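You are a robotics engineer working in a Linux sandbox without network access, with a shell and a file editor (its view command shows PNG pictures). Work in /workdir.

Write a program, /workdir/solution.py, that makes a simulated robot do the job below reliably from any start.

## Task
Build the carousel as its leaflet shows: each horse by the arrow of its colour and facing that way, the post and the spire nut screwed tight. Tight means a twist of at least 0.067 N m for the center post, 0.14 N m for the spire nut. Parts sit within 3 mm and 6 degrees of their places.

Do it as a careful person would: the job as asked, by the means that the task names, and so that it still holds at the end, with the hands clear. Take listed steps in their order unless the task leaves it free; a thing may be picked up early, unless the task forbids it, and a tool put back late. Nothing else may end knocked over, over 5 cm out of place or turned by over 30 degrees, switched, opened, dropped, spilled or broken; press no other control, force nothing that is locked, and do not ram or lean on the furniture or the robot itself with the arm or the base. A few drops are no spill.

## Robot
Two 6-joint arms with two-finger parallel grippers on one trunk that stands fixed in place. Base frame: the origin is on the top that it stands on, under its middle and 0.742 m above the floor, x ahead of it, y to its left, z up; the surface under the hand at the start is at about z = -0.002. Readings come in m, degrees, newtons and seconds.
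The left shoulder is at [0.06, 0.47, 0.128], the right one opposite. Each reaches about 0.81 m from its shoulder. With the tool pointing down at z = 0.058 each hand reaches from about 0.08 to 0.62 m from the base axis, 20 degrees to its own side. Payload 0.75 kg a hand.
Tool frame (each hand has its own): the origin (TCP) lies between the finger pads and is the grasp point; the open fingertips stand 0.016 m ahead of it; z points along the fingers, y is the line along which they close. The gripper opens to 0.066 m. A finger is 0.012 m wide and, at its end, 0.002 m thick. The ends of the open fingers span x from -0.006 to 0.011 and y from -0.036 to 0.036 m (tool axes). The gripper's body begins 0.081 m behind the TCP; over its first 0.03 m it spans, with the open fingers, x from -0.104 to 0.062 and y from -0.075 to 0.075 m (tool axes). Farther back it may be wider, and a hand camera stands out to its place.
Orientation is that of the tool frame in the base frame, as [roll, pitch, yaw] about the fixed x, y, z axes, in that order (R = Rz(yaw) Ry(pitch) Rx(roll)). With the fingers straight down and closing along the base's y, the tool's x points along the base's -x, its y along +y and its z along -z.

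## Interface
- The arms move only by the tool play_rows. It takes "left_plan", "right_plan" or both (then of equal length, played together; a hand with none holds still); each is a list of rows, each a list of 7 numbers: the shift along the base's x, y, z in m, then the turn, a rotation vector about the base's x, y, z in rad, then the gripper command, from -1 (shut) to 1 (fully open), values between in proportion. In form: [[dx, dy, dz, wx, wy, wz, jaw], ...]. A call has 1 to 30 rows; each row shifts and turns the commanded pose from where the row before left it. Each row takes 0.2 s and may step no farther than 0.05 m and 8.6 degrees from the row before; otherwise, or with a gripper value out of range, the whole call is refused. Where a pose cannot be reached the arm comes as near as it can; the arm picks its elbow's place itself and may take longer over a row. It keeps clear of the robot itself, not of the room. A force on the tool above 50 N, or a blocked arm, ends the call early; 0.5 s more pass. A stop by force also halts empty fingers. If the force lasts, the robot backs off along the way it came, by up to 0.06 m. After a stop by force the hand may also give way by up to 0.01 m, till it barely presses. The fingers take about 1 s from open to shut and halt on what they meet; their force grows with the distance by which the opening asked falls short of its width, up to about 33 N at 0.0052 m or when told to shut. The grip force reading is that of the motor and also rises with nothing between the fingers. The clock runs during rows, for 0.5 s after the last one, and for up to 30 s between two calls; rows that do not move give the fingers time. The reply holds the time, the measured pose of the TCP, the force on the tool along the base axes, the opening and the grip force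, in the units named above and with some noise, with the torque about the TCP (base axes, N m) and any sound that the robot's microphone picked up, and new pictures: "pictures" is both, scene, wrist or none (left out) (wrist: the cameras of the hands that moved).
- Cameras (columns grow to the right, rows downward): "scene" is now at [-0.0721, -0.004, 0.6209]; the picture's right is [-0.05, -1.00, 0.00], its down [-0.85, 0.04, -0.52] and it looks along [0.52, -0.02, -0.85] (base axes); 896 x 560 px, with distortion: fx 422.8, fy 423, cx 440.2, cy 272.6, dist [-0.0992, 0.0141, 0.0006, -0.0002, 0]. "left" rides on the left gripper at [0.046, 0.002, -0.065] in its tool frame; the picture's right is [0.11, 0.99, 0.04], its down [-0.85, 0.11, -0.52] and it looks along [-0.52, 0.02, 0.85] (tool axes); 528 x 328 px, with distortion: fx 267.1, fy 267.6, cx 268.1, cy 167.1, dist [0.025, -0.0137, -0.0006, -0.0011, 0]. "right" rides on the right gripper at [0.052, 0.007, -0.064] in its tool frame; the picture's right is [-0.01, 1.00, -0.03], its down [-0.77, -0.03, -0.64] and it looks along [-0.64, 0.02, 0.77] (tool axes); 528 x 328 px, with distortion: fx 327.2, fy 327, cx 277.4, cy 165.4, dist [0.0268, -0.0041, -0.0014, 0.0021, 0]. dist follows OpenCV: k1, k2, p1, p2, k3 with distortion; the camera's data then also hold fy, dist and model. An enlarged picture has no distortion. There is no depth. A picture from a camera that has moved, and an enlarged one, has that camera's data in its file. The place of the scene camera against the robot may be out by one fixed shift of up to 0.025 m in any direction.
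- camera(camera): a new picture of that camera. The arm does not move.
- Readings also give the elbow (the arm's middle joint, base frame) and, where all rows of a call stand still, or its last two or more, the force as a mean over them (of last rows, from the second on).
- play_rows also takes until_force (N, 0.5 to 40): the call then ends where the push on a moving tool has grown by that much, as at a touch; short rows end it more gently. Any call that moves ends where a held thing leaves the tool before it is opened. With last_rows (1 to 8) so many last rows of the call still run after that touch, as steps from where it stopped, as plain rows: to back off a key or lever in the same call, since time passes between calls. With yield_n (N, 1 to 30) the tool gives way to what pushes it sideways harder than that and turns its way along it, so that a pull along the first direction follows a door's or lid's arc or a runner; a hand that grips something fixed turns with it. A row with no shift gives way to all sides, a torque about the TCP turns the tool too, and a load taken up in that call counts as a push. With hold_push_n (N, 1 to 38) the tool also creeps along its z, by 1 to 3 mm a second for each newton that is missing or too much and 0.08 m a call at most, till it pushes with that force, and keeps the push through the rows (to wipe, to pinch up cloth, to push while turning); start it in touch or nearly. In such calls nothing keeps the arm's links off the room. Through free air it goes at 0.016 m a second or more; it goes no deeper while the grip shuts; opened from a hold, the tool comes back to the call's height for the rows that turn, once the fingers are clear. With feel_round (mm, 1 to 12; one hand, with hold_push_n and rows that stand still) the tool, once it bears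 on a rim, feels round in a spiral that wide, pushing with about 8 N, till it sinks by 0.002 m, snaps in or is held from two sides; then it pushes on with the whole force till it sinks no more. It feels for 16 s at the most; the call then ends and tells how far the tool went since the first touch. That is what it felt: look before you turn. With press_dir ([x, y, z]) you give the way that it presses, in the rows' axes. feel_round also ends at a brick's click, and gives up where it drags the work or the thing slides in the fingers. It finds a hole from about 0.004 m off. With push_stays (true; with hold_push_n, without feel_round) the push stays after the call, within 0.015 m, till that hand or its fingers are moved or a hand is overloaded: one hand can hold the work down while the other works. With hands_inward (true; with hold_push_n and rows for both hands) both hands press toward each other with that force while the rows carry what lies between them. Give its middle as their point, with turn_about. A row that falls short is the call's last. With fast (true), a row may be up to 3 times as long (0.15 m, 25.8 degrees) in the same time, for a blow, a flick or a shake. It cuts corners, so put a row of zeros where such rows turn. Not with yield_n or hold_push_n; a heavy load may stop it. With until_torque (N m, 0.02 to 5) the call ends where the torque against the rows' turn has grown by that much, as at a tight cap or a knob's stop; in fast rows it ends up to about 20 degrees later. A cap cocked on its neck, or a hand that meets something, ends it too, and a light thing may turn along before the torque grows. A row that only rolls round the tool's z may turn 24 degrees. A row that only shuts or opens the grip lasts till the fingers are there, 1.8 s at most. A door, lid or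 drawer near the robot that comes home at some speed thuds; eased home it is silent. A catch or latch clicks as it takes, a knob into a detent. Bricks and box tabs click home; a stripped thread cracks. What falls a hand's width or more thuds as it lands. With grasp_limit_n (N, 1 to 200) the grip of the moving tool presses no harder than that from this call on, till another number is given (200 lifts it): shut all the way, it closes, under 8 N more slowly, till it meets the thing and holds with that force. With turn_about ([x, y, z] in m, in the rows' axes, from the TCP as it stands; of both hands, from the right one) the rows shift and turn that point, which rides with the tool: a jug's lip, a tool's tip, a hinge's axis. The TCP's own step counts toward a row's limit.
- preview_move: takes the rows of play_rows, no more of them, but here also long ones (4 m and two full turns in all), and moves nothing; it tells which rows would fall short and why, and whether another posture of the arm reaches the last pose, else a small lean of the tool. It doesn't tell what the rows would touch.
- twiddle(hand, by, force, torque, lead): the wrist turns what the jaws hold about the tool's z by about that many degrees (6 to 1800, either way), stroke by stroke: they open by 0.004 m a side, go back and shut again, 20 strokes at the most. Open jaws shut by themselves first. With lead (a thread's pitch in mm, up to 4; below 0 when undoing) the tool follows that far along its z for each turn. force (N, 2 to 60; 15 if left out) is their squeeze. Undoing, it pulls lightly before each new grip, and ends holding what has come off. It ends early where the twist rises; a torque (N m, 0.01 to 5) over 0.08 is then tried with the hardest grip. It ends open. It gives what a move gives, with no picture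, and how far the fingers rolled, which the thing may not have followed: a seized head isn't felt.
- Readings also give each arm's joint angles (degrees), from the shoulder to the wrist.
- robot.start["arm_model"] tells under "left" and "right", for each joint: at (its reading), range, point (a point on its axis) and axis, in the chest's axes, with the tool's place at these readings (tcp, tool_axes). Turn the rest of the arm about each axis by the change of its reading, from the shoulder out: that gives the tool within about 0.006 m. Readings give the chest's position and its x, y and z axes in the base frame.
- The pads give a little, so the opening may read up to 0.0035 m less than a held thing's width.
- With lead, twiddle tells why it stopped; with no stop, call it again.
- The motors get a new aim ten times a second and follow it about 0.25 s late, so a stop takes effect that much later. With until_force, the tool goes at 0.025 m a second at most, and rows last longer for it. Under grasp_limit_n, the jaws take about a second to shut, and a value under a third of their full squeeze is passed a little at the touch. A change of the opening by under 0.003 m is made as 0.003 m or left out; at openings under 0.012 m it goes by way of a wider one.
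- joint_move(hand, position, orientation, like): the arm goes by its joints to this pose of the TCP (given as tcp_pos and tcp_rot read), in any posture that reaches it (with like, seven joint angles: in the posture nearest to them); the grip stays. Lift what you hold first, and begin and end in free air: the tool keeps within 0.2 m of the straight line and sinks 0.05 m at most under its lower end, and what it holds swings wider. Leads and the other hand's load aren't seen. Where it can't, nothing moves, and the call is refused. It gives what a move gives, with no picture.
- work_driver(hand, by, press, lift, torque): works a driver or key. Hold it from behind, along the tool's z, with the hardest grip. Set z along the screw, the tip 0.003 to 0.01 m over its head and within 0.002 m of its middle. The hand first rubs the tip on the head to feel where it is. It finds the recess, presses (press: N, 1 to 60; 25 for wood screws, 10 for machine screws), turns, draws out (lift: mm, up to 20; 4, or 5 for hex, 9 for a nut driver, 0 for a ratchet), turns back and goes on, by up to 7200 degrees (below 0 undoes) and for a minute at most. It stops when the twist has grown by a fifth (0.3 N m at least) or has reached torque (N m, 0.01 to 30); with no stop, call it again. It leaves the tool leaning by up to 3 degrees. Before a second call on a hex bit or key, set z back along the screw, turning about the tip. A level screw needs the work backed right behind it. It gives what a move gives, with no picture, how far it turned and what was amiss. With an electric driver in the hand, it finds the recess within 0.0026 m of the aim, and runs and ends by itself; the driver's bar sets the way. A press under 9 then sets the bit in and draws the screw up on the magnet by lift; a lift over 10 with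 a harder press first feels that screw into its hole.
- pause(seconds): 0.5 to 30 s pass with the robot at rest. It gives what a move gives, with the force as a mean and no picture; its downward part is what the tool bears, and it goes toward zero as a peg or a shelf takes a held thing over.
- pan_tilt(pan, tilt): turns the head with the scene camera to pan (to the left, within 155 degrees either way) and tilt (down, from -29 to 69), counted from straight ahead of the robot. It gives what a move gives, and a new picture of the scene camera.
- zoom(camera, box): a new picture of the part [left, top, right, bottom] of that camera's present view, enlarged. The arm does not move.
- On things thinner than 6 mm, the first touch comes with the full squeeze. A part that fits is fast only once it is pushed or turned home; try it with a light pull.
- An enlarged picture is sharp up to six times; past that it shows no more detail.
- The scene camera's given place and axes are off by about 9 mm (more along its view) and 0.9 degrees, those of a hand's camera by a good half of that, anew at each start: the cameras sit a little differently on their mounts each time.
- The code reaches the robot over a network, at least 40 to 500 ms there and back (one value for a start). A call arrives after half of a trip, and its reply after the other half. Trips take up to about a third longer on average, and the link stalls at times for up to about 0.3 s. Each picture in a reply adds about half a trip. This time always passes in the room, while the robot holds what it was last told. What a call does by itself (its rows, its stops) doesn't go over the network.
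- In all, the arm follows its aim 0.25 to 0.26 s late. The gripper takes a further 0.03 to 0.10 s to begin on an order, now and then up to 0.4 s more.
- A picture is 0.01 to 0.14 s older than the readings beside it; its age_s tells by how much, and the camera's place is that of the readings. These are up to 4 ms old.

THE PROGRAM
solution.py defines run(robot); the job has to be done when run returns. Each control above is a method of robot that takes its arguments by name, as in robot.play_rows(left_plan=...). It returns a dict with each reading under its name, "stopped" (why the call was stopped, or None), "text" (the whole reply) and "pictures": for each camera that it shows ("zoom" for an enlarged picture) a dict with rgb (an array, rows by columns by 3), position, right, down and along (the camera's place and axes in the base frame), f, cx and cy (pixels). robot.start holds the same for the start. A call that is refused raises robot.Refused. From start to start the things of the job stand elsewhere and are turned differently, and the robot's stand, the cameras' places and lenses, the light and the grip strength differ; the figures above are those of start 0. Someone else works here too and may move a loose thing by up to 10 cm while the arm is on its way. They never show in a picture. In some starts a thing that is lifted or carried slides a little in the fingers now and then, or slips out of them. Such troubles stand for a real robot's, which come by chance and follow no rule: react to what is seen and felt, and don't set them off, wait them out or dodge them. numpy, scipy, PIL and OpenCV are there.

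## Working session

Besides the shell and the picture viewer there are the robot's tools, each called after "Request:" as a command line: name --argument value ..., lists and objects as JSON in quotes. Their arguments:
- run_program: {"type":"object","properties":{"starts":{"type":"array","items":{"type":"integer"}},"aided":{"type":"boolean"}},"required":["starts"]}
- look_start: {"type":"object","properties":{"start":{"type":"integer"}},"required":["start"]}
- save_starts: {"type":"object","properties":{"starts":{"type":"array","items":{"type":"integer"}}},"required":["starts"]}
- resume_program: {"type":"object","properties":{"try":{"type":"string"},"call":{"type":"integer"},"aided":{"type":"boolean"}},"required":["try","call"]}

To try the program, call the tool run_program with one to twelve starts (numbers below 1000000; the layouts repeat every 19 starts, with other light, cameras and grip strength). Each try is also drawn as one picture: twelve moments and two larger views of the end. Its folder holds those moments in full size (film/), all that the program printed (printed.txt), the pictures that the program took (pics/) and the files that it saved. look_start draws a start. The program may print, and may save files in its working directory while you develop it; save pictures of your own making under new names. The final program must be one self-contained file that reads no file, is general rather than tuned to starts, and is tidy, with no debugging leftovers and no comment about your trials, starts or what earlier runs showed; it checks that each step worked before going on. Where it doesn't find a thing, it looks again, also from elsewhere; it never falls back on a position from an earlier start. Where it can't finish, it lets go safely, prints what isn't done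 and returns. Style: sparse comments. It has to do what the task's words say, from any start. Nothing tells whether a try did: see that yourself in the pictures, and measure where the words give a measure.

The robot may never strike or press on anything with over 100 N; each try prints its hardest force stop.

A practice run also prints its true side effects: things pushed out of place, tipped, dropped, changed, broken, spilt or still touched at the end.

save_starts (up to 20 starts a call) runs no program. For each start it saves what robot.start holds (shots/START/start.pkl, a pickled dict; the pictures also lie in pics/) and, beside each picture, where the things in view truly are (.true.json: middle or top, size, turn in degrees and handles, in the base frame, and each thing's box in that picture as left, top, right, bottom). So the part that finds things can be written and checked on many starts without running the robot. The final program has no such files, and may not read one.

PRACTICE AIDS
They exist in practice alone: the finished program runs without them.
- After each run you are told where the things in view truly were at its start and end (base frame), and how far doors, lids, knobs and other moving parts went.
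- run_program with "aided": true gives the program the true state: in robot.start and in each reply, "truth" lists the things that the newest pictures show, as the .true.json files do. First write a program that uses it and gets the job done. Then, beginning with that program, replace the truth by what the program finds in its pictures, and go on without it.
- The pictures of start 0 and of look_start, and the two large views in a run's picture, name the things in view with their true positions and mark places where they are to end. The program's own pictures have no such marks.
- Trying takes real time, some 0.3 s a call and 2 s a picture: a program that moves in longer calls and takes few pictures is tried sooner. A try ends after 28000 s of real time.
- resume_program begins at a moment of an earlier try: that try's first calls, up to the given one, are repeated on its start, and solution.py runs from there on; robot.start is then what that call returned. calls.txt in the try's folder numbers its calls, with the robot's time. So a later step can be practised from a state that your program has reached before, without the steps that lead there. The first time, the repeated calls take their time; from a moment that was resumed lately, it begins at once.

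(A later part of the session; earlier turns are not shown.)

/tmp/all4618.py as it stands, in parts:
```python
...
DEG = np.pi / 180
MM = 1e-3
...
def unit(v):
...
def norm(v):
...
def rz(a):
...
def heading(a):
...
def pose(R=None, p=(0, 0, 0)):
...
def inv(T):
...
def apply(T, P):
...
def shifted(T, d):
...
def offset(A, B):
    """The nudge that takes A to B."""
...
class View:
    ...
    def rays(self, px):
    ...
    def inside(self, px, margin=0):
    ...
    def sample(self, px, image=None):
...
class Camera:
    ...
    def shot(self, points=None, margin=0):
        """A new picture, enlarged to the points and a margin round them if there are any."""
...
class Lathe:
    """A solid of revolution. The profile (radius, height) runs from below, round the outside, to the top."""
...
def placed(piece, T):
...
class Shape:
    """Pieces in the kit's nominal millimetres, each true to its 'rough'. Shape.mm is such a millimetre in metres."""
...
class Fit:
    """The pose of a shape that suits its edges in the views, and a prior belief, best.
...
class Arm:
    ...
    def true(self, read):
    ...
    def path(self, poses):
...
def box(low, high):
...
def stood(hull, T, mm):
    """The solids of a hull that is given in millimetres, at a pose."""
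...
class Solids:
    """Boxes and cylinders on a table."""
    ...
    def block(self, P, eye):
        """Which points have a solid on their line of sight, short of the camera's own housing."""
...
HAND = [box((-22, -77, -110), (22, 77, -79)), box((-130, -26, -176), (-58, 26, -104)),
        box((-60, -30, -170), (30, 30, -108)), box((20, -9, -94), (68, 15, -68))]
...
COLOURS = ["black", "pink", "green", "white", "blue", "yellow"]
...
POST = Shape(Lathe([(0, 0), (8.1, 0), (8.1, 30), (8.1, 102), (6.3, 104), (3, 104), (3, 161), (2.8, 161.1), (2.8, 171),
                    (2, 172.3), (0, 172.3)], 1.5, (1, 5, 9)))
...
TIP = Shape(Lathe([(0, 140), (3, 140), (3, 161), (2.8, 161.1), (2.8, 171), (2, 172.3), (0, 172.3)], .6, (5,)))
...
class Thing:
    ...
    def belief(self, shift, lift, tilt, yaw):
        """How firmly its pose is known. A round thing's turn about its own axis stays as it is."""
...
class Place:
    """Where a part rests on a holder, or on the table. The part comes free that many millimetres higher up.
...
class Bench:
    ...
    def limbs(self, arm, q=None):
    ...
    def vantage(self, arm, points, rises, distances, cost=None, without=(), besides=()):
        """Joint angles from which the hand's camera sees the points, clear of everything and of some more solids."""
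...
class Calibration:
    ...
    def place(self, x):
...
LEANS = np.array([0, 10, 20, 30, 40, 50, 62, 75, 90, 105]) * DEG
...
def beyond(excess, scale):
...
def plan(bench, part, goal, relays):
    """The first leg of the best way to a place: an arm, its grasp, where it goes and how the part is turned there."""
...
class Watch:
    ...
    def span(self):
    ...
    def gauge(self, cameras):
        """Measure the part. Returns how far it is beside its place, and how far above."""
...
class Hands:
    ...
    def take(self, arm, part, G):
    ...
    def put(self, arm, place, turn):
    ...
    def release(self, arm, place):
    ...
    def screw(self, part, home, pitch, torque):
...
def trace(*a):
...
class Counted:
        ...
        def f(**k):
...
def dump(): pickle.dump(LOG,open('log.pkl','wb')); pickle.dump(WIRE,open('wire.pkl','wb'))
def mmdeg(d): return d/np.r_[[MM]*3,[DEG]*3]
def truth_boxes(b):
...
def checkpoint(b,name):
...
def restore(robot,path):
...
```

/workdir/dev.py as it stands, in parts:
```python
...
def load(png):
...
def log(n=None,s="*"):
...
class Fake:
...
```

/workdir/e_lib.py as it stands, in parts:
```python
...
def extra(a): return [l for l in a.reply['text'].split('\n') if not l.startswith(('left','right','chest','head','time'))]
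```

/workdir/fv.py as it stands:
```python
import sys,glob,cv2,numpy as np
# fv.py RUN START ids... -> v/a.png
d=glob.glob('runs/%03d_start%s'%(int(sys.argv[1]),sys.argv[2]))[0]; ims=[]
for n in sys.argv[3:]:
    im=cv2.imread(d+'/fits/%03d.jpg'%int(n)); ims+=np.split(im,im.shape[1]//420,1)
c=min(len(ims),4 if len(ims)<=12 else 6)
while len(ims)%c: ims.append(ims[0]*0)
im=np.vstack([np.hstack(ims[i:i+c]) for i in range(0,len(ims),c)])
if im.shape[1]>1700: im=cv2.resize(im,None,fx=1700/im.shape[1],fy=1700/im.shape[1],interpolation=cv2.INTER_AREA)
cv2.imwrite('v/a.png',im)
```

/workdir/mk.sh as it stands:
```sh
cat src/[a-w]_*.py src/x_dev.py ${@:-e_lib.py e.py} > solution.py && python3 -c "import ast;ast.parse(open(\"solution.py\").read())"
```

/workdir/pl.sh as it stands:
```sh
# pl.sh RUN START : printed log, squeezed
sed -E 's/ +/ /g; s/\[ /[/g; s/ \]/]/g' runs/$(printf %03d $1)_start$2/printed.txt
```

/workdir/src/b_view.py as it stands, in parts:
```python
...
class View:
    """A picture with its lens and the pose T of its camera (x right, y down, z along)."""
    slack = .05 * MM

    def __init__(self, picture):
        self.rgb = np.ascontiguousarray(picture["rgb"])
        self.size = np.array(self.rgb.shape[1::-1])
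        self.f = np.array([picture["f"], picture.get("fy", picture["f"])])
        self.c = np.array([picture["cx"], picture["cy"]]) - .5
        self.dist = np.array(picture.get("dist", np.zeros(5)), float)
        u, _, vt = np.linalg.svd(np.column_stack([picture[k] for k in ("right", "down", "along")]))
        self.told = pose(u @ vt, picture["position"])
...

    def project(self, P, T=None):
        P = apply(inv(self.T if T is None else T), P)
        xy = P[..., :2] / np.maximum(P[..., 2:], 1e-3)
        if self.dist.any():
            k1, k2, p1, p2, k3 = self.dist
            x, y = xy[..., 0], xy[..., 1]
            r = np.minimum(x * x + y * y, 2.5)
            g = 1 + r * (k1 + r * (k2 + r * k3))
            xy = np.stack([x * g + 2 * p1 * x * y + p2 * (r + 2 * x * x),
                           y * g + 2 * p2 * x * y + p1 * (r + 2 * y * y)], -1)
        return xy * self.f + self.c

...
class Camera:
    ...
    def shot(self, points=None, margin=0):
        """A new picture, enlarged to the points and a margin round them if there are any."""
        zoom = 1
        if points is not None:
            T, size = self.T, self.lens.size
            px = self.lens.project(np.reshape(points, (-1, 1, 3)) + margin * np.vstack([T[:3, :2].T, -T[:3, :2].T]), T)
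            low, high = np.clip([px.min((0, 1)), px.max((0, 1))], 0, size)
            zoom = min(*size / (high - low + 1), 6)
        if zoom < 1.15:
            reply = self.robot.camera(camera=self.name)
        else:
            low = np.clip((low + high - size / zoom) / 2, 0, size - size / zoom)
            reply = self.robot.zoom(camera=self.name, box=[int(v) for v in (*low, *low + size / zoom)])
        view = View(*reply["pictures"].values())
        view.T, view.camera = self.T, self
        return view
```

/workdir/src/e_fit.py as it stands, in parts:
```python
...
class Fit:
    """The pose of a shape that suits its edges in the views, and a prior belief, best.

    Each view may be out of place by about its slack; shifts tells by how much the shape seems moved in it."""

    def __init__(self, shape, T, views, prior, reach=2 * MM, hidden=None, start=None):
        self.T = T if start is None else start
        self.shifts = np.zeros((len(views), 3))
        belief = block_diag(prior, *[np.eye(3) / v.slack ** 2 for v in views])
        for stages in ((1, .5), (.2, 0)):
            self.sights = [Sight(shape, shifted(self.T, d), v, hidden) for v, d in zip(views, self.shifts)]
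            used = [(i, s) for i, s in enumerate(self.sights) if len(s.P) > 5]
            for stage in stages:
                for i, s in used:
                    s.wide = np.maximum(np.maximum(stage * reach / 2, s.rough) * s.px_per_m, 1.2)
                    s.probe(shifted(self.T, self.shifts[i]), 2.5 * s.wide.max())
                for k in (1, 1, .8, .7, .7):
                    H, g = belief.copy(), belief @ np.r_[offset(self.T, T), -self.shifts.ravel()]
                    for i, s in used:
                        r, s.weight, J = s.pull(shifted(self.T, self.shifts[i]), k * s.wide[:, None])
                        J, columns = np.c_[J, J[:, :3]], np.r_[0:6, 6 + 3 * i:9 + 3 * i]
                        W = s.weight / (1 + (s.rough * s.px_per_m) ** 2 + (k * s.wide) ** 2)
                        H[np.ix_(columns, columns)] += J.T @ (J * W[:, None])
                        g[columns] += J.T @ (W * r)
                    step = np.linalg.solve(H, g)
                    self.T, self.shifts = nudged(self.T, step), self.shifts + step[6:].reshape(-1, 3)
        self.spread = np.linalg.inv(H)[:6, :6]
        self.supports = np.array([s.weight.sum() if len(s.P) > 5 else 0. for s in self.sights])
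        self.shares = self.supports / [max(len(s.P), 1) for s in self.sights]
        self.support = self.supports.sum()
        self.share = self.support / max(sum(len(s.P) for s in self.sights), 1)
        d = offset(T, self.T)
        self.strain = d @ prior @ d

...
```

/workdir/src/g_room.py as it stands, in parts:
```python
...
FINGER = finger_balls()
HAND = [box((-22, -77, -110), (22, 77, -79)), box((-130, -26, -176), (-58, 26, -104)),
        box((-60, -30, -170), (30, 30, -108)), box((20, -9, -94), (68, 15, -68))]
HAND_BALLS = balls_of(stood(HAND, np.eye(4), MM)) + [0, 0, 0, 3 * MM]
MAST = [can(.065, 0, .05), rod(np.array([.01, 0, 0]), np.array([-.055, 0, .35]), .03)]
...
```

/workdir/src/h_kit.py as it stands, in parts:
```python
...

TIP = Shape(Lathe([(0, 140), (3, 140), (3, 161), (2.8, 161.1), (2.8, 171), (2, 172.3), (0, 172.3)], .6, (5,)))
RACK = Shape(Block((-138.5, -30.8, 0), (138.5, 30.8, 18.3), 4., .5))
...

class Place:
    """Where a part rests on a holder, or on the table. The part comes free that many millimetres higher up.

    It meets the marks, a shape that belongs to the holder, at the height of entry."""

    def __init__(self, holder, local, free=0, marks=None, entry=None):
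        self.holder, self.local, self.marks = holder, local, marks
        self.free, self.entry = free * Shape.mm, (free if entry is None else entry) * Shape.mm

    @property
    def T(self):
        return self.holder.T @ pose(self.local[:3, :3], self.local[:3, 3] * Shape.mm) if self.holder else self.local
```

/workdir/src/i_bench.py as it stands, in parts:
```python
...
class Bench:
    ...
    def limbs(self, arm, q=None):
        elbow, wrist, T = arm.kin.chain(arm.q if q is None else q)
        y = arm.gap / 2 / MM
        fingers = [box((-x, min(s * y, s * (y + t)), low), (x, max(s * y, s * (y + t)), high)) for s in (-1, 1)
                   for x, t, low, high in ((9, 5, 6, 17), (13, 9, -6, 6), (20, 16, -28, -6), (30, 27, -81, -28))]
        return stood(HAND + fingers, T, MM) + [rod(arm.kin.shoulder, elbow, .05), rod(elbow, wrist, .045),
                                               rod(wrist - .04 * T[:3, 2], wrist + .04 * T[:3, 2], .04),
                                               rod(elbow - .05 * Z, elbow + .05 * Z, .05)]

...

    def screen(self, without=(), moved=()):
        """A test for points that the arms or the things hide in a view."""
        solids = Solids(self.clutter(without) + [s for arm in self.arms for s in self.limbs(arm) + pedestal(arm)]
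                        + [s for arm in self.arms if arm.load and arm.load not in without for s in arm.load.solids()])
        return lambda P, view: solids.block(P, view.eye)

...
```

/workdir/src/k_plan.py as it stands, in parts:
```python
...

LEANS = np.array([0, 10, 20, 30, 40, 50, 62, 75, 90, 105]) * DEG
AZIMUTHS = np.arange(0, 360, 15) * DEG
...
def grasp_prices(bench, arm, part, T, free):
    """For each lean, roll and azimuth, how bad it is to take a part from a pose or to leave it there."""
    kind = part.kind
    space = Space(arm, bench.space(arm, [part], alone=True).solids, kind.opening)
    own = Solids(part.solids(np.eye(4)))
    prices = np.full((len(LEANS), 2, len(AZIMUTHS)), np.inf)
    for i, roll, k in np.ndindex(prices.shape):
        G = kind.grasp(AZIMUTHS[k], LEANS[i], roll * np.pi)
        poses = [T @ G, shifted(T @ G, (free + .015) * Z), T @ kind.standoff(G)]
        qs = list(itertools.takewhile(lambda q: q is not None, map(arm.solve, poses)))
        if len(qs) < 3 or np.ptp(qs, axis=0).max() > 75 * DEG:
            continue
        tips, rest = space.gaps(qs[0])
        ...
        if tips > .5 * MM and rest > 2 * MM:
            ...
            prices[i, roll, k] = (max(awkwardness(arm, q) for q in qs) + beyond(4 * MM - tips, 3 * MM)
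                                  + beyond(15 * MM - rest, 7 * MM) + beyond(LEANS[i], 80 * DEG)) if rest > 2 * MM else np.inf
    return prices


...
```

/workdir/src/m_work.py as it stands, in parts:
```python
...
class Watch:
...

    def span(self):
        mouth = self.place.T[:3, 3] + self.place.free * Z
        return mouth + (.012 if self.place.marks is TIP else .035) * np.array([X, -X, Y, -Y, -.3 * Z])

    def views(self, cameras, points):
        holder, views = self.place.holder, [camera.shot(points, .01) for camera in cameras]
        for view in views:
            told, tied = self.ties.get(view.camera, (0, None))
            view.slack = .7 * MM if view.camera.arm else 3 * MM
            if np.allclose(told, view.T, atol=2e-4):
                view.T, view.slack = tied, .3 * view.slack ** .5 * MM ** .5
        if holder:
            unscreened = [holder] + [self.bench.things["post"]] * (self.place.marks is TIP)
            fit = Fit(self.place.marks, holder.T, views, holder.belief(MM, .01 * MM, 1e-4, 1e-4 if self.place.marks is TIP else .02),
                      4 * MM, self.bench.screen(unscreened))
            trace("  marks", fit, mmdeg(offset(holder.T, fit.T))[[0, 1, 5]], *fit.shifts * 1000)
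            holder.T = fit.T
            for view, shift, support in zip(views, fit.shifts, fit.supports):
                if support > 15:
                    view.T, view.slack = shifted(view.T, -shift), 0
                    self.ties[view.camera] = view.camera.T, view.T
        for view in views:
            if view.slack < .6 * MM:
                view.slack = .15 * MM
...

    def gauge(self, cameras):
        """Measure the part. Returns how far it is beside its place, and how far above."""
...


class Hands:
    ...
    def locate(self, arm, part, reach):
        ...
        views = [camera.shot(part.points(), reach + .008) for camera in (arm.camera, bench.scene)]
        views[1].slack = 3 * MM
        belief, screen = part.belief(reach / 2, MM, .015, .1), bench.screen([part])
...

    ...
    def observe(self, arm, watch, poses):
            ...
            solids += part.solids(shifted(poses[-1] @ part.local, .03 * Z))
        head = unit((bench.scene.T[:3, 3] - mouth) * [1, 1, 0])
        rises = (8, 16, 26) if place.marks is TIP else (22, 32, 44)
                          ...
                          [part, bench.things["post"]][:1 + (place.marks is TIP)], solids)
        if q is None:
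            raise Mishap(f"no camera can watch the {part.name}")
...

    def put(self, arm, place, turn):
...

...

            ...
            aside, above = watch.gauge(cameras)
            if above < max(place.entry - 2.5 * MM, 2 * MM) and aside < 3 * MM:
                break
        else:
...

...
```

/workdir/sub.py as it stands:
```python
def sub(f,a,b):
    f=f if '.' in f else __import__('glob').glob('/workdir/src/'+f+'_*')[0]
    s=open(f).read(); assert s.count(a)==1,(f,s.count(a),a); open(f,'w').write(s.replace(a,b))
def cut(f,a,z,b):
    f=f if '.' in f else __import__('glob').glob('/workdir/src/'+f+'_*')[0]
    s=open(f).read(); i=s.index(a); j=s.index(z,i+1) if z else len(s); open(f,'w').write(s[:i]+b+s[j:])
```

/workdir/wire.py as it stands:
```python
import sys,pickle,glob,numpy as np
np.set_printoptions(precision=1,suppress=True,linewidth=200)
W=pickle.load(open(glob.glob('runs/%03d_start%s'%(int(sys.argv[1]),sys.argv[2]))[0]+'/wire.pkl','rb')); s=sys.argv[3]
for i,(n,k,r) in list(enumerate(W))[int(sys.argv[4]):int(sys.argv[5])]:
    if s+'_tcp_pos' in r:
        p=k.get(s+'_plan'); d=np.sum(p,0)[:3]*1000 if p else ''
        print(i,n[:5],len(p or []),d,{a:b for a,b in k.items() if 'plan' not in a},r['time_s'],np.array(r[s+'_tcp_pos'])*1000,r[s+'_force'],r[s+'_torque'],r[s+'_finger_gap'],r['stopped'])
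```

View /workdir/v/a.png

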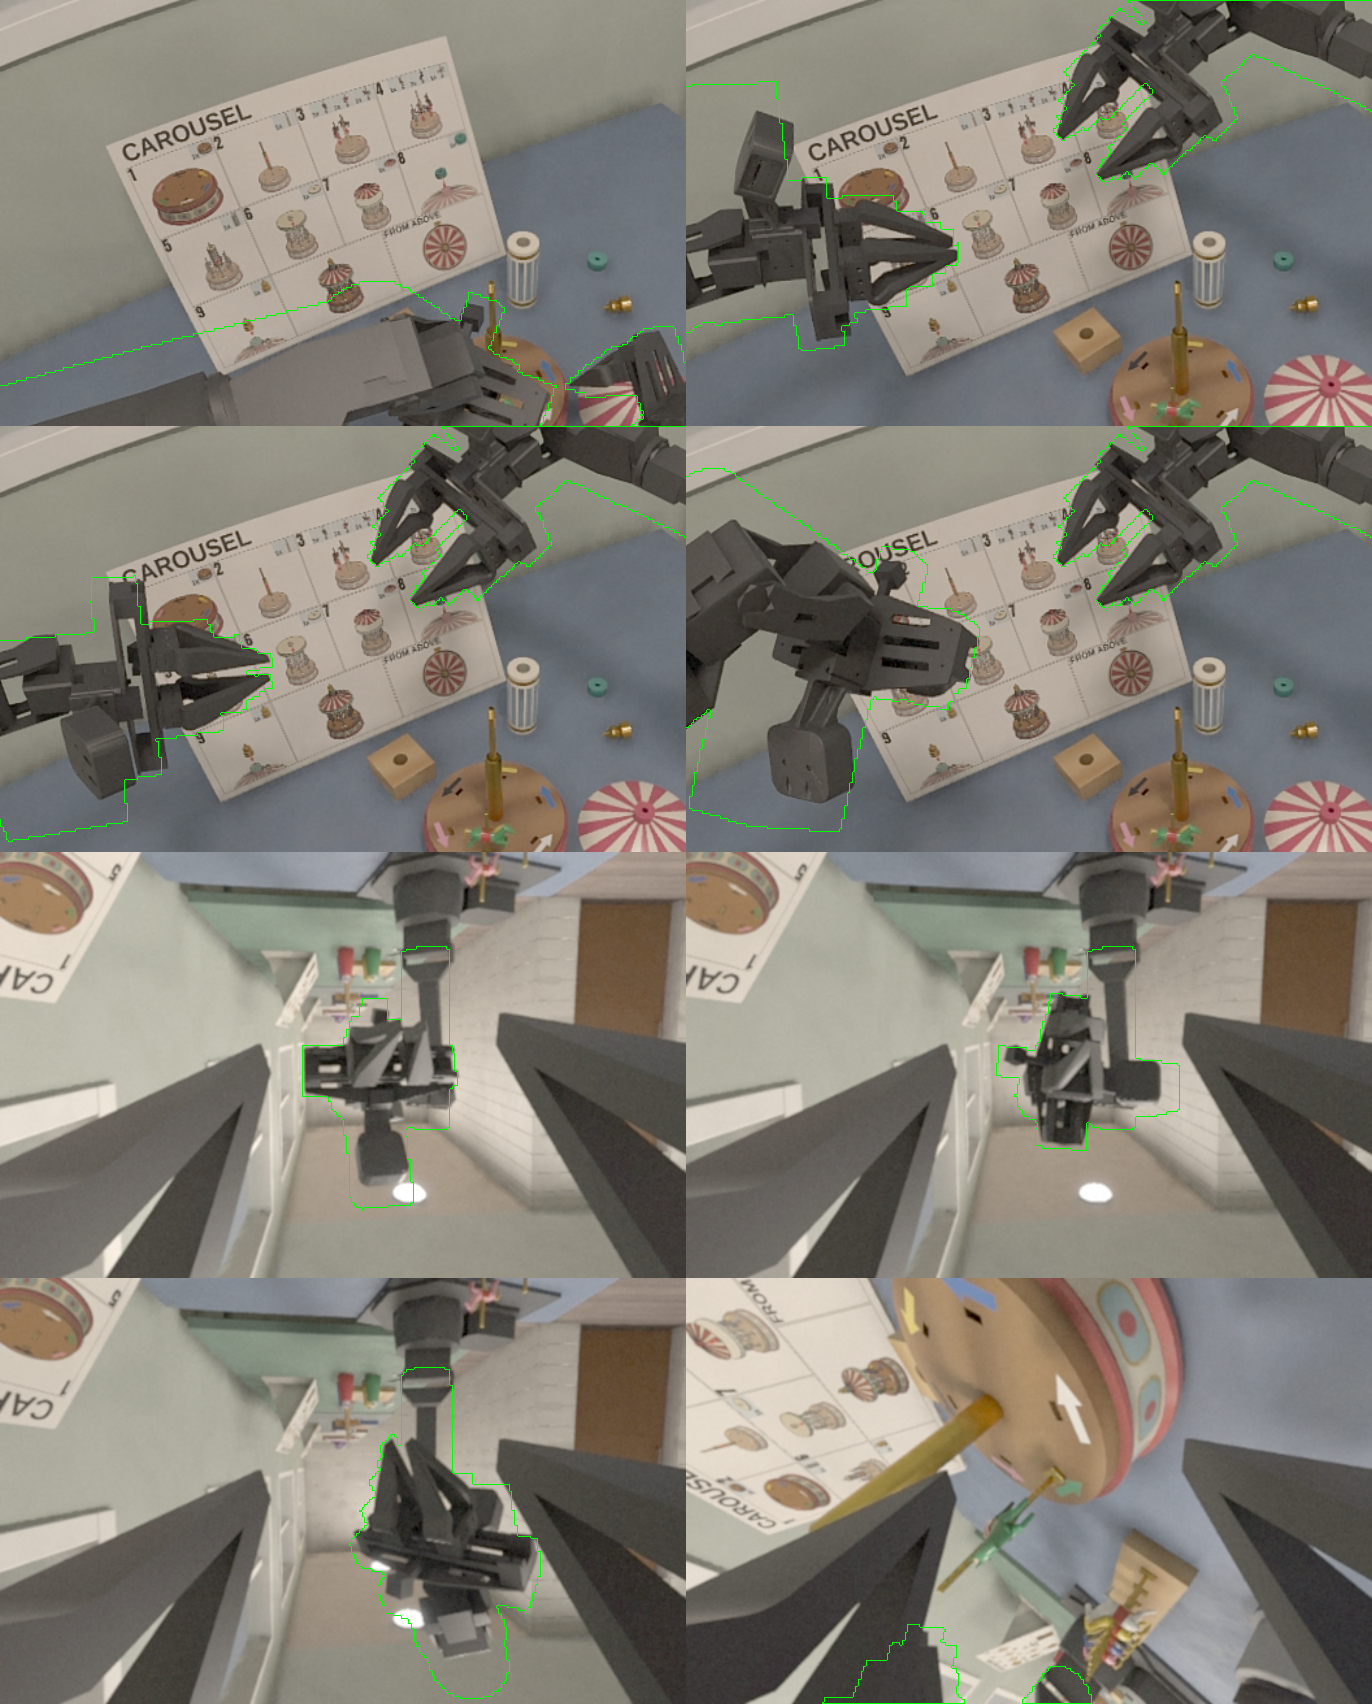

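```bash
cd /workdir && python3 - <<'E'
from sub import *
sub('b','''    slack = .05 * MM
''','''    slack = np.eye(3) * (.05 * MM) ** 2  # covariance of the camera's place
''')
sub('b','''    def project(self, P, T=None):''','''    def loosen(self, across, along=1.5 * MM):
        ray = self.rays(self.size / 2)
        self.slack = self.slack + np.eye(3) * across ** 2 + np.outer(ray, ray) * along ** 2
        return self

    def shrink(self, factor):
        size = np.round(self.size / max(factor, 1)).astype(int)
        self.rgb = cv2.resize(self.rgb, size, interpolation=cv2.INTER_AREA)
        self.f, self.c, self.size = self.f * size / self.size, (self.c + .5) * size / self.size - .5, size

    def project(self, P, T=None):''')
sub('b','''        view.T, view.camera = self.T, self
''','''        view.T, view.camera = self.T, self
        if points is not None:  # finer detail, such as threads, isn't in the shapes
            view.shrink(view.f[0] * .27 * MM / norm(np.reshape(points, (-1, 3)).mean(0) - view.eye))
''')
sub('e','[np.eye(3) / v.slack ** 2 for v in views]','[np.linalg.inv(v.slack) for v in views]')
sub('e','Each view may be out of place by about its slack; shifts','Each view may be out of place as its slack allows; shifts')
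sub('e','''        self.supports =''','''        self.slacks = [np.linalg.inv(H[i:i + 3, i:i + 3]) for i in range(6, len(H), 3)]
        self.supports =''')
cut('g','HAND = [','HAND_BALLS','''HAND = [box((-26, -77, -110), (22, 77, -79)), box((-114, -26, -160), (-56, 26, -96)),
        box((-60, -30, -170), (30, 30, -108)), box((20, -9, -94), (68, 15, -68))]
''')
sub('i','''        return stood(HAND + fingers, T, MM)''','''        body = [(A, half + 3, False) for A, half, _ in HAND]
        return stood(body + fingers, T, MM)''')
sub('i','def screen(self, without=(), moved=()):','''def masks(self, arm, q, P):
        """How much of some points an arm would hide from the head."""
        return Solids(self.limbs(arm, q)).block(P, self.scene.T[:3, 3]).mean()

    def screen(self, without=()):''')
sub('k','''+ beyond(LEANS[i], 80 * DEG)) if rest''','''+ beyond(LEANS[i], 80 * DEG)
                                  + .5 * bench.masks(arm, qs[1], T[:3, 3] + np.outer([free, free + .012], Z))) if rest''')
sub('k','90, 105])','90, 105, 120])')
cut('h','class Place:',None,'''class Place:
    """Where a part rests on a holder, or on the table. The part comes free that many millimetres higher up.

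    Its fit gets close at the height of entry. The marks are a shape, in the holder's frame, that shows the place."""

    def __init__(self, holder, local, free=0, entry=None, marks=None, marked=()):
        self.holder, self.local = holder, local
        self.free, self.entry = free * Shape.mm, (free if entry is None else entry) * Shape.mm
        self.marks, self.marked = marks or holder and holder.kind.shape, [holder, *marked]

    @property
    def T(self):
        return self.holder.T @ pose(self.local[:3, :3], self.local[:3, 3] * Shape.mm) if self.holder else self.local


STACK = {"drum": 0, "disc": 91.4, "canopy": 108.2, "collar": 152.3, "nut": 164.6}
ROD_TOP = 172.3


def on_rod(things, name, height=None):
    """The place of a part of the stack, marked by the rod and by the part below."""
    height = STACK[name] if height is None else height
    if name == "drum":
        return Place(things["base"], pose(), ROD_TOP, 104, POST, [things["post"]])
    below = things[list(STACK)[list(STACK).index(name) - 1]]
    at = pose(p=[*below.local[:2, 3] / Shape.mm, STACK[below.name]])
    marks = Shape(TIP, *[placed(piece, at) for piece in below.kind.shape.pieces])
    return Place(things["base"], pose(p=height * Z), ROD_TOP - height, None, marks, [things["post"], below])
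''')
sub('h','TIP = Shape(Lathe([(0, 140), (3, 140), (3, 161), (2.8, 161.1), (2.8, 171), (2, 172.3), (0, 172.3)], .6, (5,)))','TIP = Lathe([(0, 135), (3, 135), (3, 161), (2.8, 161.1), (2.8, 171), (2, 172.3), (0, 172.3)], .6, (5,))')
cut('m','    def span(self):','    def gauge','''    def span(self):
        mouth = self.place.T[:3, 3] + self.place.free * Z
        return mouth + .035 * np.array([X, -X, Y, -Y, -Z])

    def views(self, cameras, points):
        holder, views = self.place.holder, [camera.shot(points, .006) for camera in cameras]
        for view in views:
            told, *tie = self.ties.get(view.camera, [0])
            if np.allclose(told, view.T, atol=2e-4):
                view.T, view.slack = tie
            else:
                view.loosen(.8 * MM if view.camera.arm else 3 * MM)
        if holder:
            fit = Fit(self.place.marks, holder.T, views, holder.belief(MM, .01 * MM, 1e-4, 1e-4 if self.place.marked[1:] else .02),
                      4 * MM, self.bench.screen(self.place.marked))
            trace("  marks", fit, mmdeg(offset(holder.T, fit.T))[[0, 1, 5]], *fit.shifts * 1000)
            holder.T = fit.T
            for view, shift, slack in zip(views, fit.shifts, fit.slacks):
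                view.T, view.slack = shifted(view.T, -shift), slack
                self.ties[view.camera] = view.camera.T, view.T, view.loosen(.12 * MM).slack
        return views

''')
sub('m','views[1].slack = 3 * MM','views[1].loosen(3 * MM)')
cut('m','        head = unit((bench.scene','        if q is None','''        points = mouth + np.outer([-.004, 0, .012] if place.marked[1:] else [-.01, 0, .012], Z)
        masked = bench.masks(arm, arm.path(poses)[-1], points) > .5
        eye = (poses[-1] @ arm.mount if masked else bench.scene.T)[:3, 3]
        first = unit((eye - mouth) * [1, 1, 0])
        rises = (8, 16, 26) if place.marked[1:] else (22, 32, 44)
        q = bench.vantage(arm.other, points, rises, (.2, .24, .29), lambda way: 1.5 * abs(way @ first),
                          [part] + place.marked, solids)
''')
sub('m','if above < max(place.entry - 2.5 * MM, 2 * MM) and aside < 3 * MM:','if above < max(place.entry - 2.5 * MM, .7 * place.entry) and aside < min(3 * MM, place.entry):')
E
cat > e.py <<'E'
def run(robot):
    try: go(restore(Counted(robot),'027_start11/collar'))
    finally: dump()
def go(b):
    H=Hands(b); t=b.things['nut']; g=on_rod(b.things,'nut',171.2)
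    a,G,p,turn=plan(b,t,g,[]); H.take(a,t,G); w=H.put(a,p,turn); checkpoint(b,'tip'); trace(*extra(a)); H.release(a,p); w.gauge([b.scene,a.other.camera]); checkpoint(b,'left')
    H.screw(t,on_rod(b.things,'nut'),1,.14); checkpoint(b,'nut')
E
sh mk.sh
```

```text
(no output)
```

Request:
resume_program --try "027_start11" --call 586 --aided true

```text
start 11: the program ran to its end; ended at 1558 s after 217 calls; force stops 0; side effects: none; picture: runs/029_start11/film.png
truly, at the start (base frame, m): carousel base middle [0.28, -0.094, 0.029], turned -79.0 degrees; white carousel horse middle [0.124, 0.061, 0.052], turned 12.0 degrees; blue carousel horse middle [0.095, 0.204, 0.052], turned 12.0 degrees; yellow carousel horse middle [0.114, 0.109, 0.052], turned 12.0 degrees; black carousel horse middle [0.105, 0.156, 0.052], turned 12.0 degrees; pink carousel horse middle [0.075, 0.299, 0.052], turned 12.0 degrees; green carousel horse middle [0.085, 0.251, 0.052], turned 12.0 degrees; mirror drum middle [0.446, -0.178, 0.047], turned 52.0 degrees; ceiling disc middle [0.302, -0.522, 0.01], turned 113.0 degrees; striped canopy middle [0.236, -0.27, 0.015], turned 66.0 degrees; canopy collar middle [0.48, -0.305, -0.002], turned 140.0 degrees; center post middle [0.404, 0.0, 0.09], turned -179.0 degrees; spire nut middle [0.388, -0.297, 0.003], turned 81.0 degrees; post holder middle [0.404, 0.0, 0.008], turned -66.0 degrees; carousel leaflet middle [0.576, 0.06, 0.131], turned -76.0 degrees; horse holder middle [0.098, 0.18, 0.002], turned -78.0 degrees
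truly, at the end (base frame, m): carousel base middle [0.274, -0.085, 0.029], turned -89.0 degrees; white carousel horse middle [0.22, -0.115, 0.094], turned -58.0 degrees; pink carousel horse middle [0.263, -0.03, 0.094], turned 178.0 degrees; green carousel horse middle [0.217, -0.061, 0.094], turned -119.0 degrees; ceiling disc middle [0.266, -0.086, 0.168], turned 172.0 degrees; striped canopy middle [0.266, -0.085, 0.191], turned 81.0 degrees; canopy collar middle [0.266, -0.085, 0.221], turned 163.0 degrees; center post middle [0.266, -0.085, 0.145], turned -36.0 degrees; spire nut middle [0.266, -0.085, 0.246], turned 104.0 degrees; post holder middle [0.404, 0.001, 0.008], turned -66.0 degrees; carousel leaflet middle [0.576, 0.06, 0.131], turned -76.0 degrees; horse holder middle [0.098, 0.179, 0.002], turned -79.0 degrees
7  0.88 -0.01] at [-0.4  -0.31  0.42] tilt 1.3
c754 grip [-0.83 -0.04  0.33] bear 5.1 tq 0.01 gap 23.4
c755  turn [-0.47  0.14 -0.07] bear 6.4 tq 0.03 gap 23.1
c756  turn [-0.33  0.34 -0.38] bear 6.1 tq 0.03 gap 23.1
c757  turn [ 0.02  0.25 -0.87] bear 3.7 tq 0.05 gap 22.9
c758  turn [ 0.5  -0.21 -1.26] bear 9.6 tq 0.05 gap 22.9
c762   marks [#52 0.89 0.74 n122 st0] [ 0.03  0.07 -0.  ] [ 0.06 -0.01 -0.06] [-0. -0. -0.]
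c762   gauge [#53 0.76 0.77 n107 st0] [ 0.01  0.03 -0.39  0.12  0.02  0.  ] at [-0.39 -0.28  0.03] tilt 1.2
c764 grip [-0.64 -0.49 -0.94] bear -11.4 tq -0.04 gap 23.7
c765  turn [-0.4  -0.12 -1.77] bear 8.5 tq 0.04 gap 23.7
c766  turn [-0.4   0.03 -2.5 ] bear 7.7 tq 0.08 gap 23.7
c767  turn [-0.31 -0.38 -2.54] bear 6.0 tq 0.02 gap 23.7
c768  turn [-0.19 -0.54 -2.34] bear 8.4 tq 0.06 gap 23.7
c772   marks [#54 0.89 0.77 n110 st0] [-0.28 -0.24  0.  ] [-0.21  0.04  0.24] [-0.01 -0.03 -0.  ]
c772   gauge [#55 0.75 0.77 n96 st0] [ 0.11  0.37 -0.42  0.04  0.56 -0.01] at [-0.28  0.09 -0.39] tilt 0.8
c774 grip [-0.35 -0.37  1.32] bear 4.7 tq 0.02 gap 23.1
c775  turn [-0.15 -0.45  0.48] bear 6.6 tq 0.05 gap 22.9
c776  turn [-0.16 -0.07  0.1 ] bear 6.5 tq 0.07 gap 22.9
c777  turn [-0.08 -0.26 -0.02] bear 8.8 tq 0.04 gap 22.9
c778  turn [-0.14 -0.23 -0.04] bear 9.4 tq 0.04 gap 22.9
c782   marks [#56 0.89 0.69 n109 st0] [ 0.03  0.02 -0.  ] [-0.24  0.05  0.27] [0.03 0.07 0.02]
c782   gauge [#57 0.76 0.76 n99 st0] [ 0.14 -0.02 -0.35 -0.16 -0.38  0.  ] at [-0.14  0.06 -0.74] tilt 1.2
c784 grip [-0.42 -0.49  0.43] bear 4.1 tq 0.03 gap 23.1
c785  turn [-0.36  0.1  -0.08] bear 6.9 tq 0.11 gap 23.1
c786  turn [-1.47  1.22 -0.75] bear 6.5 tq 0.17 gap 23.1
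c787  turn [-1.2   1.49 -1.76] bear 2.1 tq 0.27 gap 23.4
c788  turn [ 2.11  1.66 -1.69] bear 6.7 tq 0.02 gap 22.9
c792   marks [#58 0.87 0.68 n114 st4] [-1.45  1.37  0.  ] [-0.25  0.06  0.23] [0.13 0.48 0.05]
c792   gauge [#59 0.81 0.74 n110 st0] [ 0.06  0.07 -0.29  0.38  0.56 -0.  ] at [-0.08  0.13 -1.02] tilt 0.5
c794 grip [-0.9   1.16  0.88] bear -9.0 tq 0.02 gap 23.1
c795  turn [-1.34  1.41 -1.79] bear 5.2 tq 0.13 gap 23.4
c796  turn [-1.25  1.56 -1.73] bear 4.8 tq 0.41 gap 22.1
c797  turn [-1.01  1.74 -1.76] bear 2.8 tq 0.52 gap 22.6
c798  turn [-2.29  0.61 -1.8 ] bear 8.0 tq 0.35 gap 23.7
c802   marks [#60 0.87 0.68 n114 st4] [-1.4  1.5  0. ] [-0.07  0.03  0.06] [0.03 0.18 0.02]
c802   gauge [#61 0.81 0.71 n106 st0] [ 0.02 -0.02 -0.01 -0.08  0.03 -0.  ] at [-0.07  0.11 -1.03] tilt 0.5
CHECKPOINT nut 803
```

```bash
cd /workdir && sh pl.sh 29 11 | grep -v 'marks\| grip' | sed -E 's/(gauge \[[^]]*\]) \[[^]]*\]/\1/' | head -26; python3 fv.py 29 11 1 61; python3 wire.py 29 11 right 208 213
```

```text
c586 plan nut 1.95 R lean 62 roll 0 
c590 locate [#1 0.64 0.56 n167 st5] [-0.94 -1.63 -1.71 1.05 -0.09 0.5] [3.55 -1.77 -0.87]
c595 gap 23.7 [-0.45 0.48 -0.37 0.03 -0.09 -0.36]
c604 gauge [#4 0.58 0.64 0.54 n183 st3] at [2.57 -1.95 17.02] tilt 1.7
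c611 gauge [#6 0.62 0.60 0.55 n185 st0] at [-0.11 -0.16 0.66] tilt 0.5
c612 bearing 1.8
c614 gauge [#8 0.62 0.59 n114 st0] at [-0.17 -0.22 0.65] tilt 0.3
CHECKPOINT tip 614
c614
c618 gauge [#10 0.73 0.51 n184 st0] at [-0.03 -0.35 0.31] tilt 1.0
CHECKPOINT left 618
c618 strokes 1.42 right [10. 0. 315. 195.]
c626 gauge [#13 0.72 0.56 0.76 n297 st0] at [-0.17 -0.3 7.55] tilt 0.4
c629 turn [0.85 0.1 -2.68] bear 6.8 tq 0.06 gap 22.1
c633 gauge [#15 0.75 0.60 n135 st1] at [0.04 -0.24 7.24] tilt 2.1
c635 turn [-0.84 -0.04 -0.44] bear 10.4 tq 0.03 gap 23.4
c639 gauge [#17 0.74 0.59 n132 st0] at [-0.07 -0.43 6.89] tilt 2.3
c641 turn [-0.77 -0.07 -1.] bear 8.7 tq 0.04 gap 23.1
c645 gauge [#19 0.76 0.59 n137 st0] at [-0.13 -0.42 6.53] tilt 2.2
c650 turn [-1.49 -0.29 -1.11] bear 9.5 tq 0.04 gap 23.1
c654 gauge [#21 0.73 0.55 n128 st0] at [-0.15 -0.42 6.15] tilt 2.2
c657 turn [-1.1 -0.07 -2.94] bear 10.6 tq 0.05 gap 23.7
c661 gauge [#23 0.75 0.53 n117 st0] at [-0.26 -0.46 5.84] tilt 2.1
c663 turn [-0.57 -0.31 -2.77] bear 8.0 tq -0.01 gap 22.1
c667 gauge [#25 0.75 0.60 n133 st0] at [-0.17 -0.41 5.47] tilt 2.2
c669 turn [-0.39 -0.19 0.09] bear 8.8 tq 0.05 gap 23.4
208 play_ 12 [  2.    2.9 -19.1] {} 1537.6 [260.4 -80.5 247.9] [5.1, 8.0, 18.2] [-0.47, 0.18, 0.21] 0.0234 None
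209 play_ 11 [-1.1 -0.1 -2.9] {} 1540.4 [259.3 -80.6 247.5] [5.0, 7.0, 18.0] [-0.3, 0.18, 0.46] 0.0221 None
210 play_ 12 [-0.8  1.3  3.4] {} 1543.4 [258.3 -80.3 246.4] [-1.0, -4.1, 3.4] [0.24, -0.06, 0.54] 0.0226 None
211 play_ 11 [-0.9  0.6 -0.8] {} 1546.2 [256.1 -80.7 245.1] [-6.7, -14.5, 0.0] [0.16, -0.07, 0.37] 0.0237 None
212 play_ 2 [0. 0. 0.] {'grasp_limit_n': 200} 1547.4 [256.6 -80.2 240.7] [-7.5, -14.7, -9.5] [0.37, -0.05, 0.06] 0.0367 None
```

View /workdir/v/a.png

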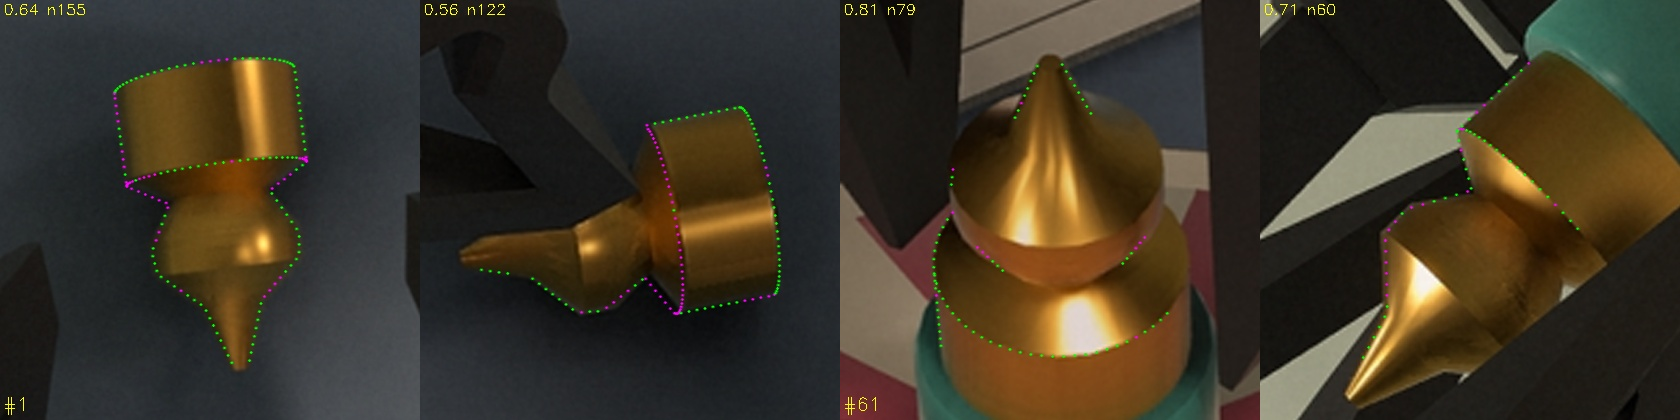

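```bash
cd /workdir && df -h . | tail -1; du -sh runs
cat > t.py <<'E'
from dev import *
S={}
for n in range(38):
    f=Fake(n); b=Bench(f); truth_boxes(b); v=b.scene.lens; L=np.log(cv2.GaussianBlur(v.rgb.astype(np.float32),(0,0),.8)+4); C=np.dstack([L[...,0]-L[...,1],L[...,2]-L[...,1],L.mean(2)])
    P=np.stack(np.meshgrid(np.arange(.1,.45,.01),np.arange(-.35,.35,.01),[0]),-1).reshape(-1,3); tab=np.median(v.sample(v.project(P),C),0)
    P=np.vstack([a.kin.shoulder*[1,1,0]+np.random.uniform(-.07,.07,(300,3))*[1,1,.3]+.02*Z for a in b.arms]); px=v.project(P); px=px[v.inside(px)]; grey=np.median(v.sample(px,C),0)
    S.setdefault('table',[]).append([tab,tab-grey,tab*0]); S.setdefault('grey',[]).append([grey,grey*0,grey-tab])
    for t in json.load(open(glob.glob(f'shots/{n}/pics/*scene*.true.json')[0]))['things']:
        k=t['name'].split()[-1]
        bx=[x for kk,x in t.items() if 'box' in kk]
        if not bx or k=='horse': continue
        l,tp,r,bt=bx[0]; w,h=(r-l)*.3,(bt-tp)*.3; c=C[int(tp+h):int(bt-h)+1,int(l+w):int(r-w)+1].reshape(-1,3); c=c[norm(c[:,:2]-tab[:2])>.15]
        if len(c)>5: c=np.median(c,0); S.setdefault(t['name'][:6]+k,[]).append([c,c-grey,c-tab])
for k,x in S.items():
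    x=np.array(x); print(k.ljust(14),*['%s±%s |'%(np.median(x[:,i],0),(np.percentile(x[:,i],92,0)-np.percentile(x[:,i],8,0))/2) for i in range(3)])
E
python3 t.py
```

```text
/dev/vda        252G  2.3G   79G   3% /
725M	runs
table          [-0.09  0.09  4.59]±[0.09 0.09 0.15] | [-0.13  0.14  1.12]±[0.04 0.04 0.15] | [0. 0. 0.]±[0. 0. 0.] |
grey           [ 0.05 -0.07  3.45]±[0.09 0.07 0.17] | [0. 0. 0.]±[0. 0. 0.] | [ 0.13 -0.14 -1.12]±[0.04 0.04 0.15] |
carousbase     [ 0.36 -0.43  4.45]±[0.09 0.15 0.2 ] | [ 0.33 -0.37  0.98]±[0.05 0.13 0.13] | [ 0.45 -0.52 -0.12]±[0.06 0.15 0.14] |
mirrordrum     [ 0.08 -0.17  4.7 ]±[0.07 0.11 0.21] | [ 0.04 -0.11  1.23]±[0.04 0.06 0.21] | [ 0.17 -0.24  0.12]±[0.06 0.08 0.22] |
ceilindisc     [ 0.08 -0.18  5.08]±[0.08 0.07 0.24] | [ 0.04 -0.11  1.63]±[0.02 0.03 0.21] | [ 0.17 -0.25  0.48]±[0.04 0.05 0.21] |
stripecanopy   [ 0.37 -0.13  4.79]±[0.09 0.11 0.21] | [ 0.32 -0.07  1.29]±[0.05 0.06 0.2 ] | [ 0.45 -0.2   0.21]±[0.07 0.06 0.19] |
canopycollar   [-0.54 -0.06  4.47]±[0.13 0.09 0.23] | [-0.58  0.01  1.02]±[0.11 0.04 0.13] | [-0.45 -0.13 -0.13]±[0.12 0.07 0.21] |
centerpost     [ 0.26 -0.67  4.02]±[0.1  0.22 0.2 ] | [ 0.22 -0.63  0.56]±[0.07 0.17 0.22] | [ 0.34 -0.76 -0.55]±[0.07 0.2  0.19] |
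spire nut      [ 0.24 -0.86  4.16]±[0.12 0.22 0.35] | [ 0.2  -0.81  0.7 ]±[0.05 0.2  0.32] | [ 0.33 -0.95 -0.41]±[0.07 0.22 0.31] |
post hholder   [ 0.32 -0.44  4.51]±[0.08 0.13 0.18] | [ 0.28 -0.38  1.06]±[0.03 0.1  0.1 ] | [ 0.41 -0.54 -0.04]±[0.06 0.11 0.14] |
horse holder   [ 0.3  -0.42  4.5 ]±[0.09 0.13 0.19] | [ 0.26 -0.37  1.05]±[0.03 0.09 0.1 ] | [ 0.4  -0.51 -0.06]±[0.05 0.11 0.11] |
carousleaflet  [ 0.06 -0.1   5.05]±[0.08 0.08 0.36] | [ 0.02 -0.04  1.61]±[0.01 0.02 0.29] | [ 0.15 -0.18  0.44]±[0.03 0.05 0.33] |
```

```bash
cd /workdir && cat > t.py <<'E'
from dev import *
class R: pass
b=restore(R(),'027_start11/cal'); v=[e for e in log(27) if e['tag']=='scene2'][0]['view']
L=np.log(cv2.GaussianBlur(v.rgb.astype(np.float32),(0,0),.8)+4); C=np.dstack([L[...,0]-L[...,1],L[...,2]-L[...,1],L.mean(2)])
px=(np.array([[107,146],[446,37],[507,255],[220,375]])+[60,0])/1.3
def f(x):
    T=pose(rz(x[2]),[x[0],x[1],b.table]); w,h,l=x[3:]; u=np.array([np.sin(l),0,np.cos(l)])*h
    return (v.project(apply(T,[u+Y*w/2,u-Y*w/2,-Y*w/2,Y*w/2]))-px).ravel()
r=least_squares(f,[.5,0,0,.44,.3,.4]); print(r.x*[1000,1000,1/DEG,1000,1000,1/DEG],r.fun,b.table)
P=np.stack(np.meshgrid(np.arange(.1,.45,.01),np.arange(-.35,.35,.01),[0]),-1).reshape(-1,3); tab=np.median(v.sample(v.project(P),C),0)
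B=b.things['base']
for i,c in enumerate(COLOURS):
    h=b.things[c+' horse']
    print(c,np.median(v.sample(v.project(apply(B.T@pose(rz(i*60*DEG)),np.array([(63,y,0) for y in range(-12,10,2)])*Shape.mm)),C),0)-tab,np.median(v.sample(v.project(apply(h.T,np.array([(-12,0,46),(-10,0,46),(9,0,45),(11,0,46),(12,0,51)])*Shape.mm)),C),0)-tab)
c=v.sample(v.project(apply(b.things['canopy'].T,[heading(a)*.055+.009*Z for a in np.arange(0,6.3,.05)])),C)-tab; print(c[np.argsort(c[:,0])[[20,105]]])
E
python3 t.py
```

```text
[477.9   30.74  13.63 445.72 317.49  30.74] [ 0.06 -0.19  0.1   0.14 -0.15 -0.19 -0.04  0.25] -0.010244455281616216
black [ 0.34 -0.31 -0.89] [ 0.38 -0.54 -0.69]
pink [ 0.55 -0.03  0.52] [ 0.57 -0.08  0.16]
green [-0.4  -0.7  -0.15] [-0.34 -0.66 -0.47]
white [ 0.16 -0.2   0.8 ] [ 0.25 -0.39  0.15]
blue [-0.23  0.31 -0.05] [-0.05  0.21 -0.19]
yellow [ 0.3  -1.    0.31] [ 0.38 -1.11 -0.15]
[[ 0.21 -0.26  0.81]
 [ 1.   -0.01  0.03]]
```

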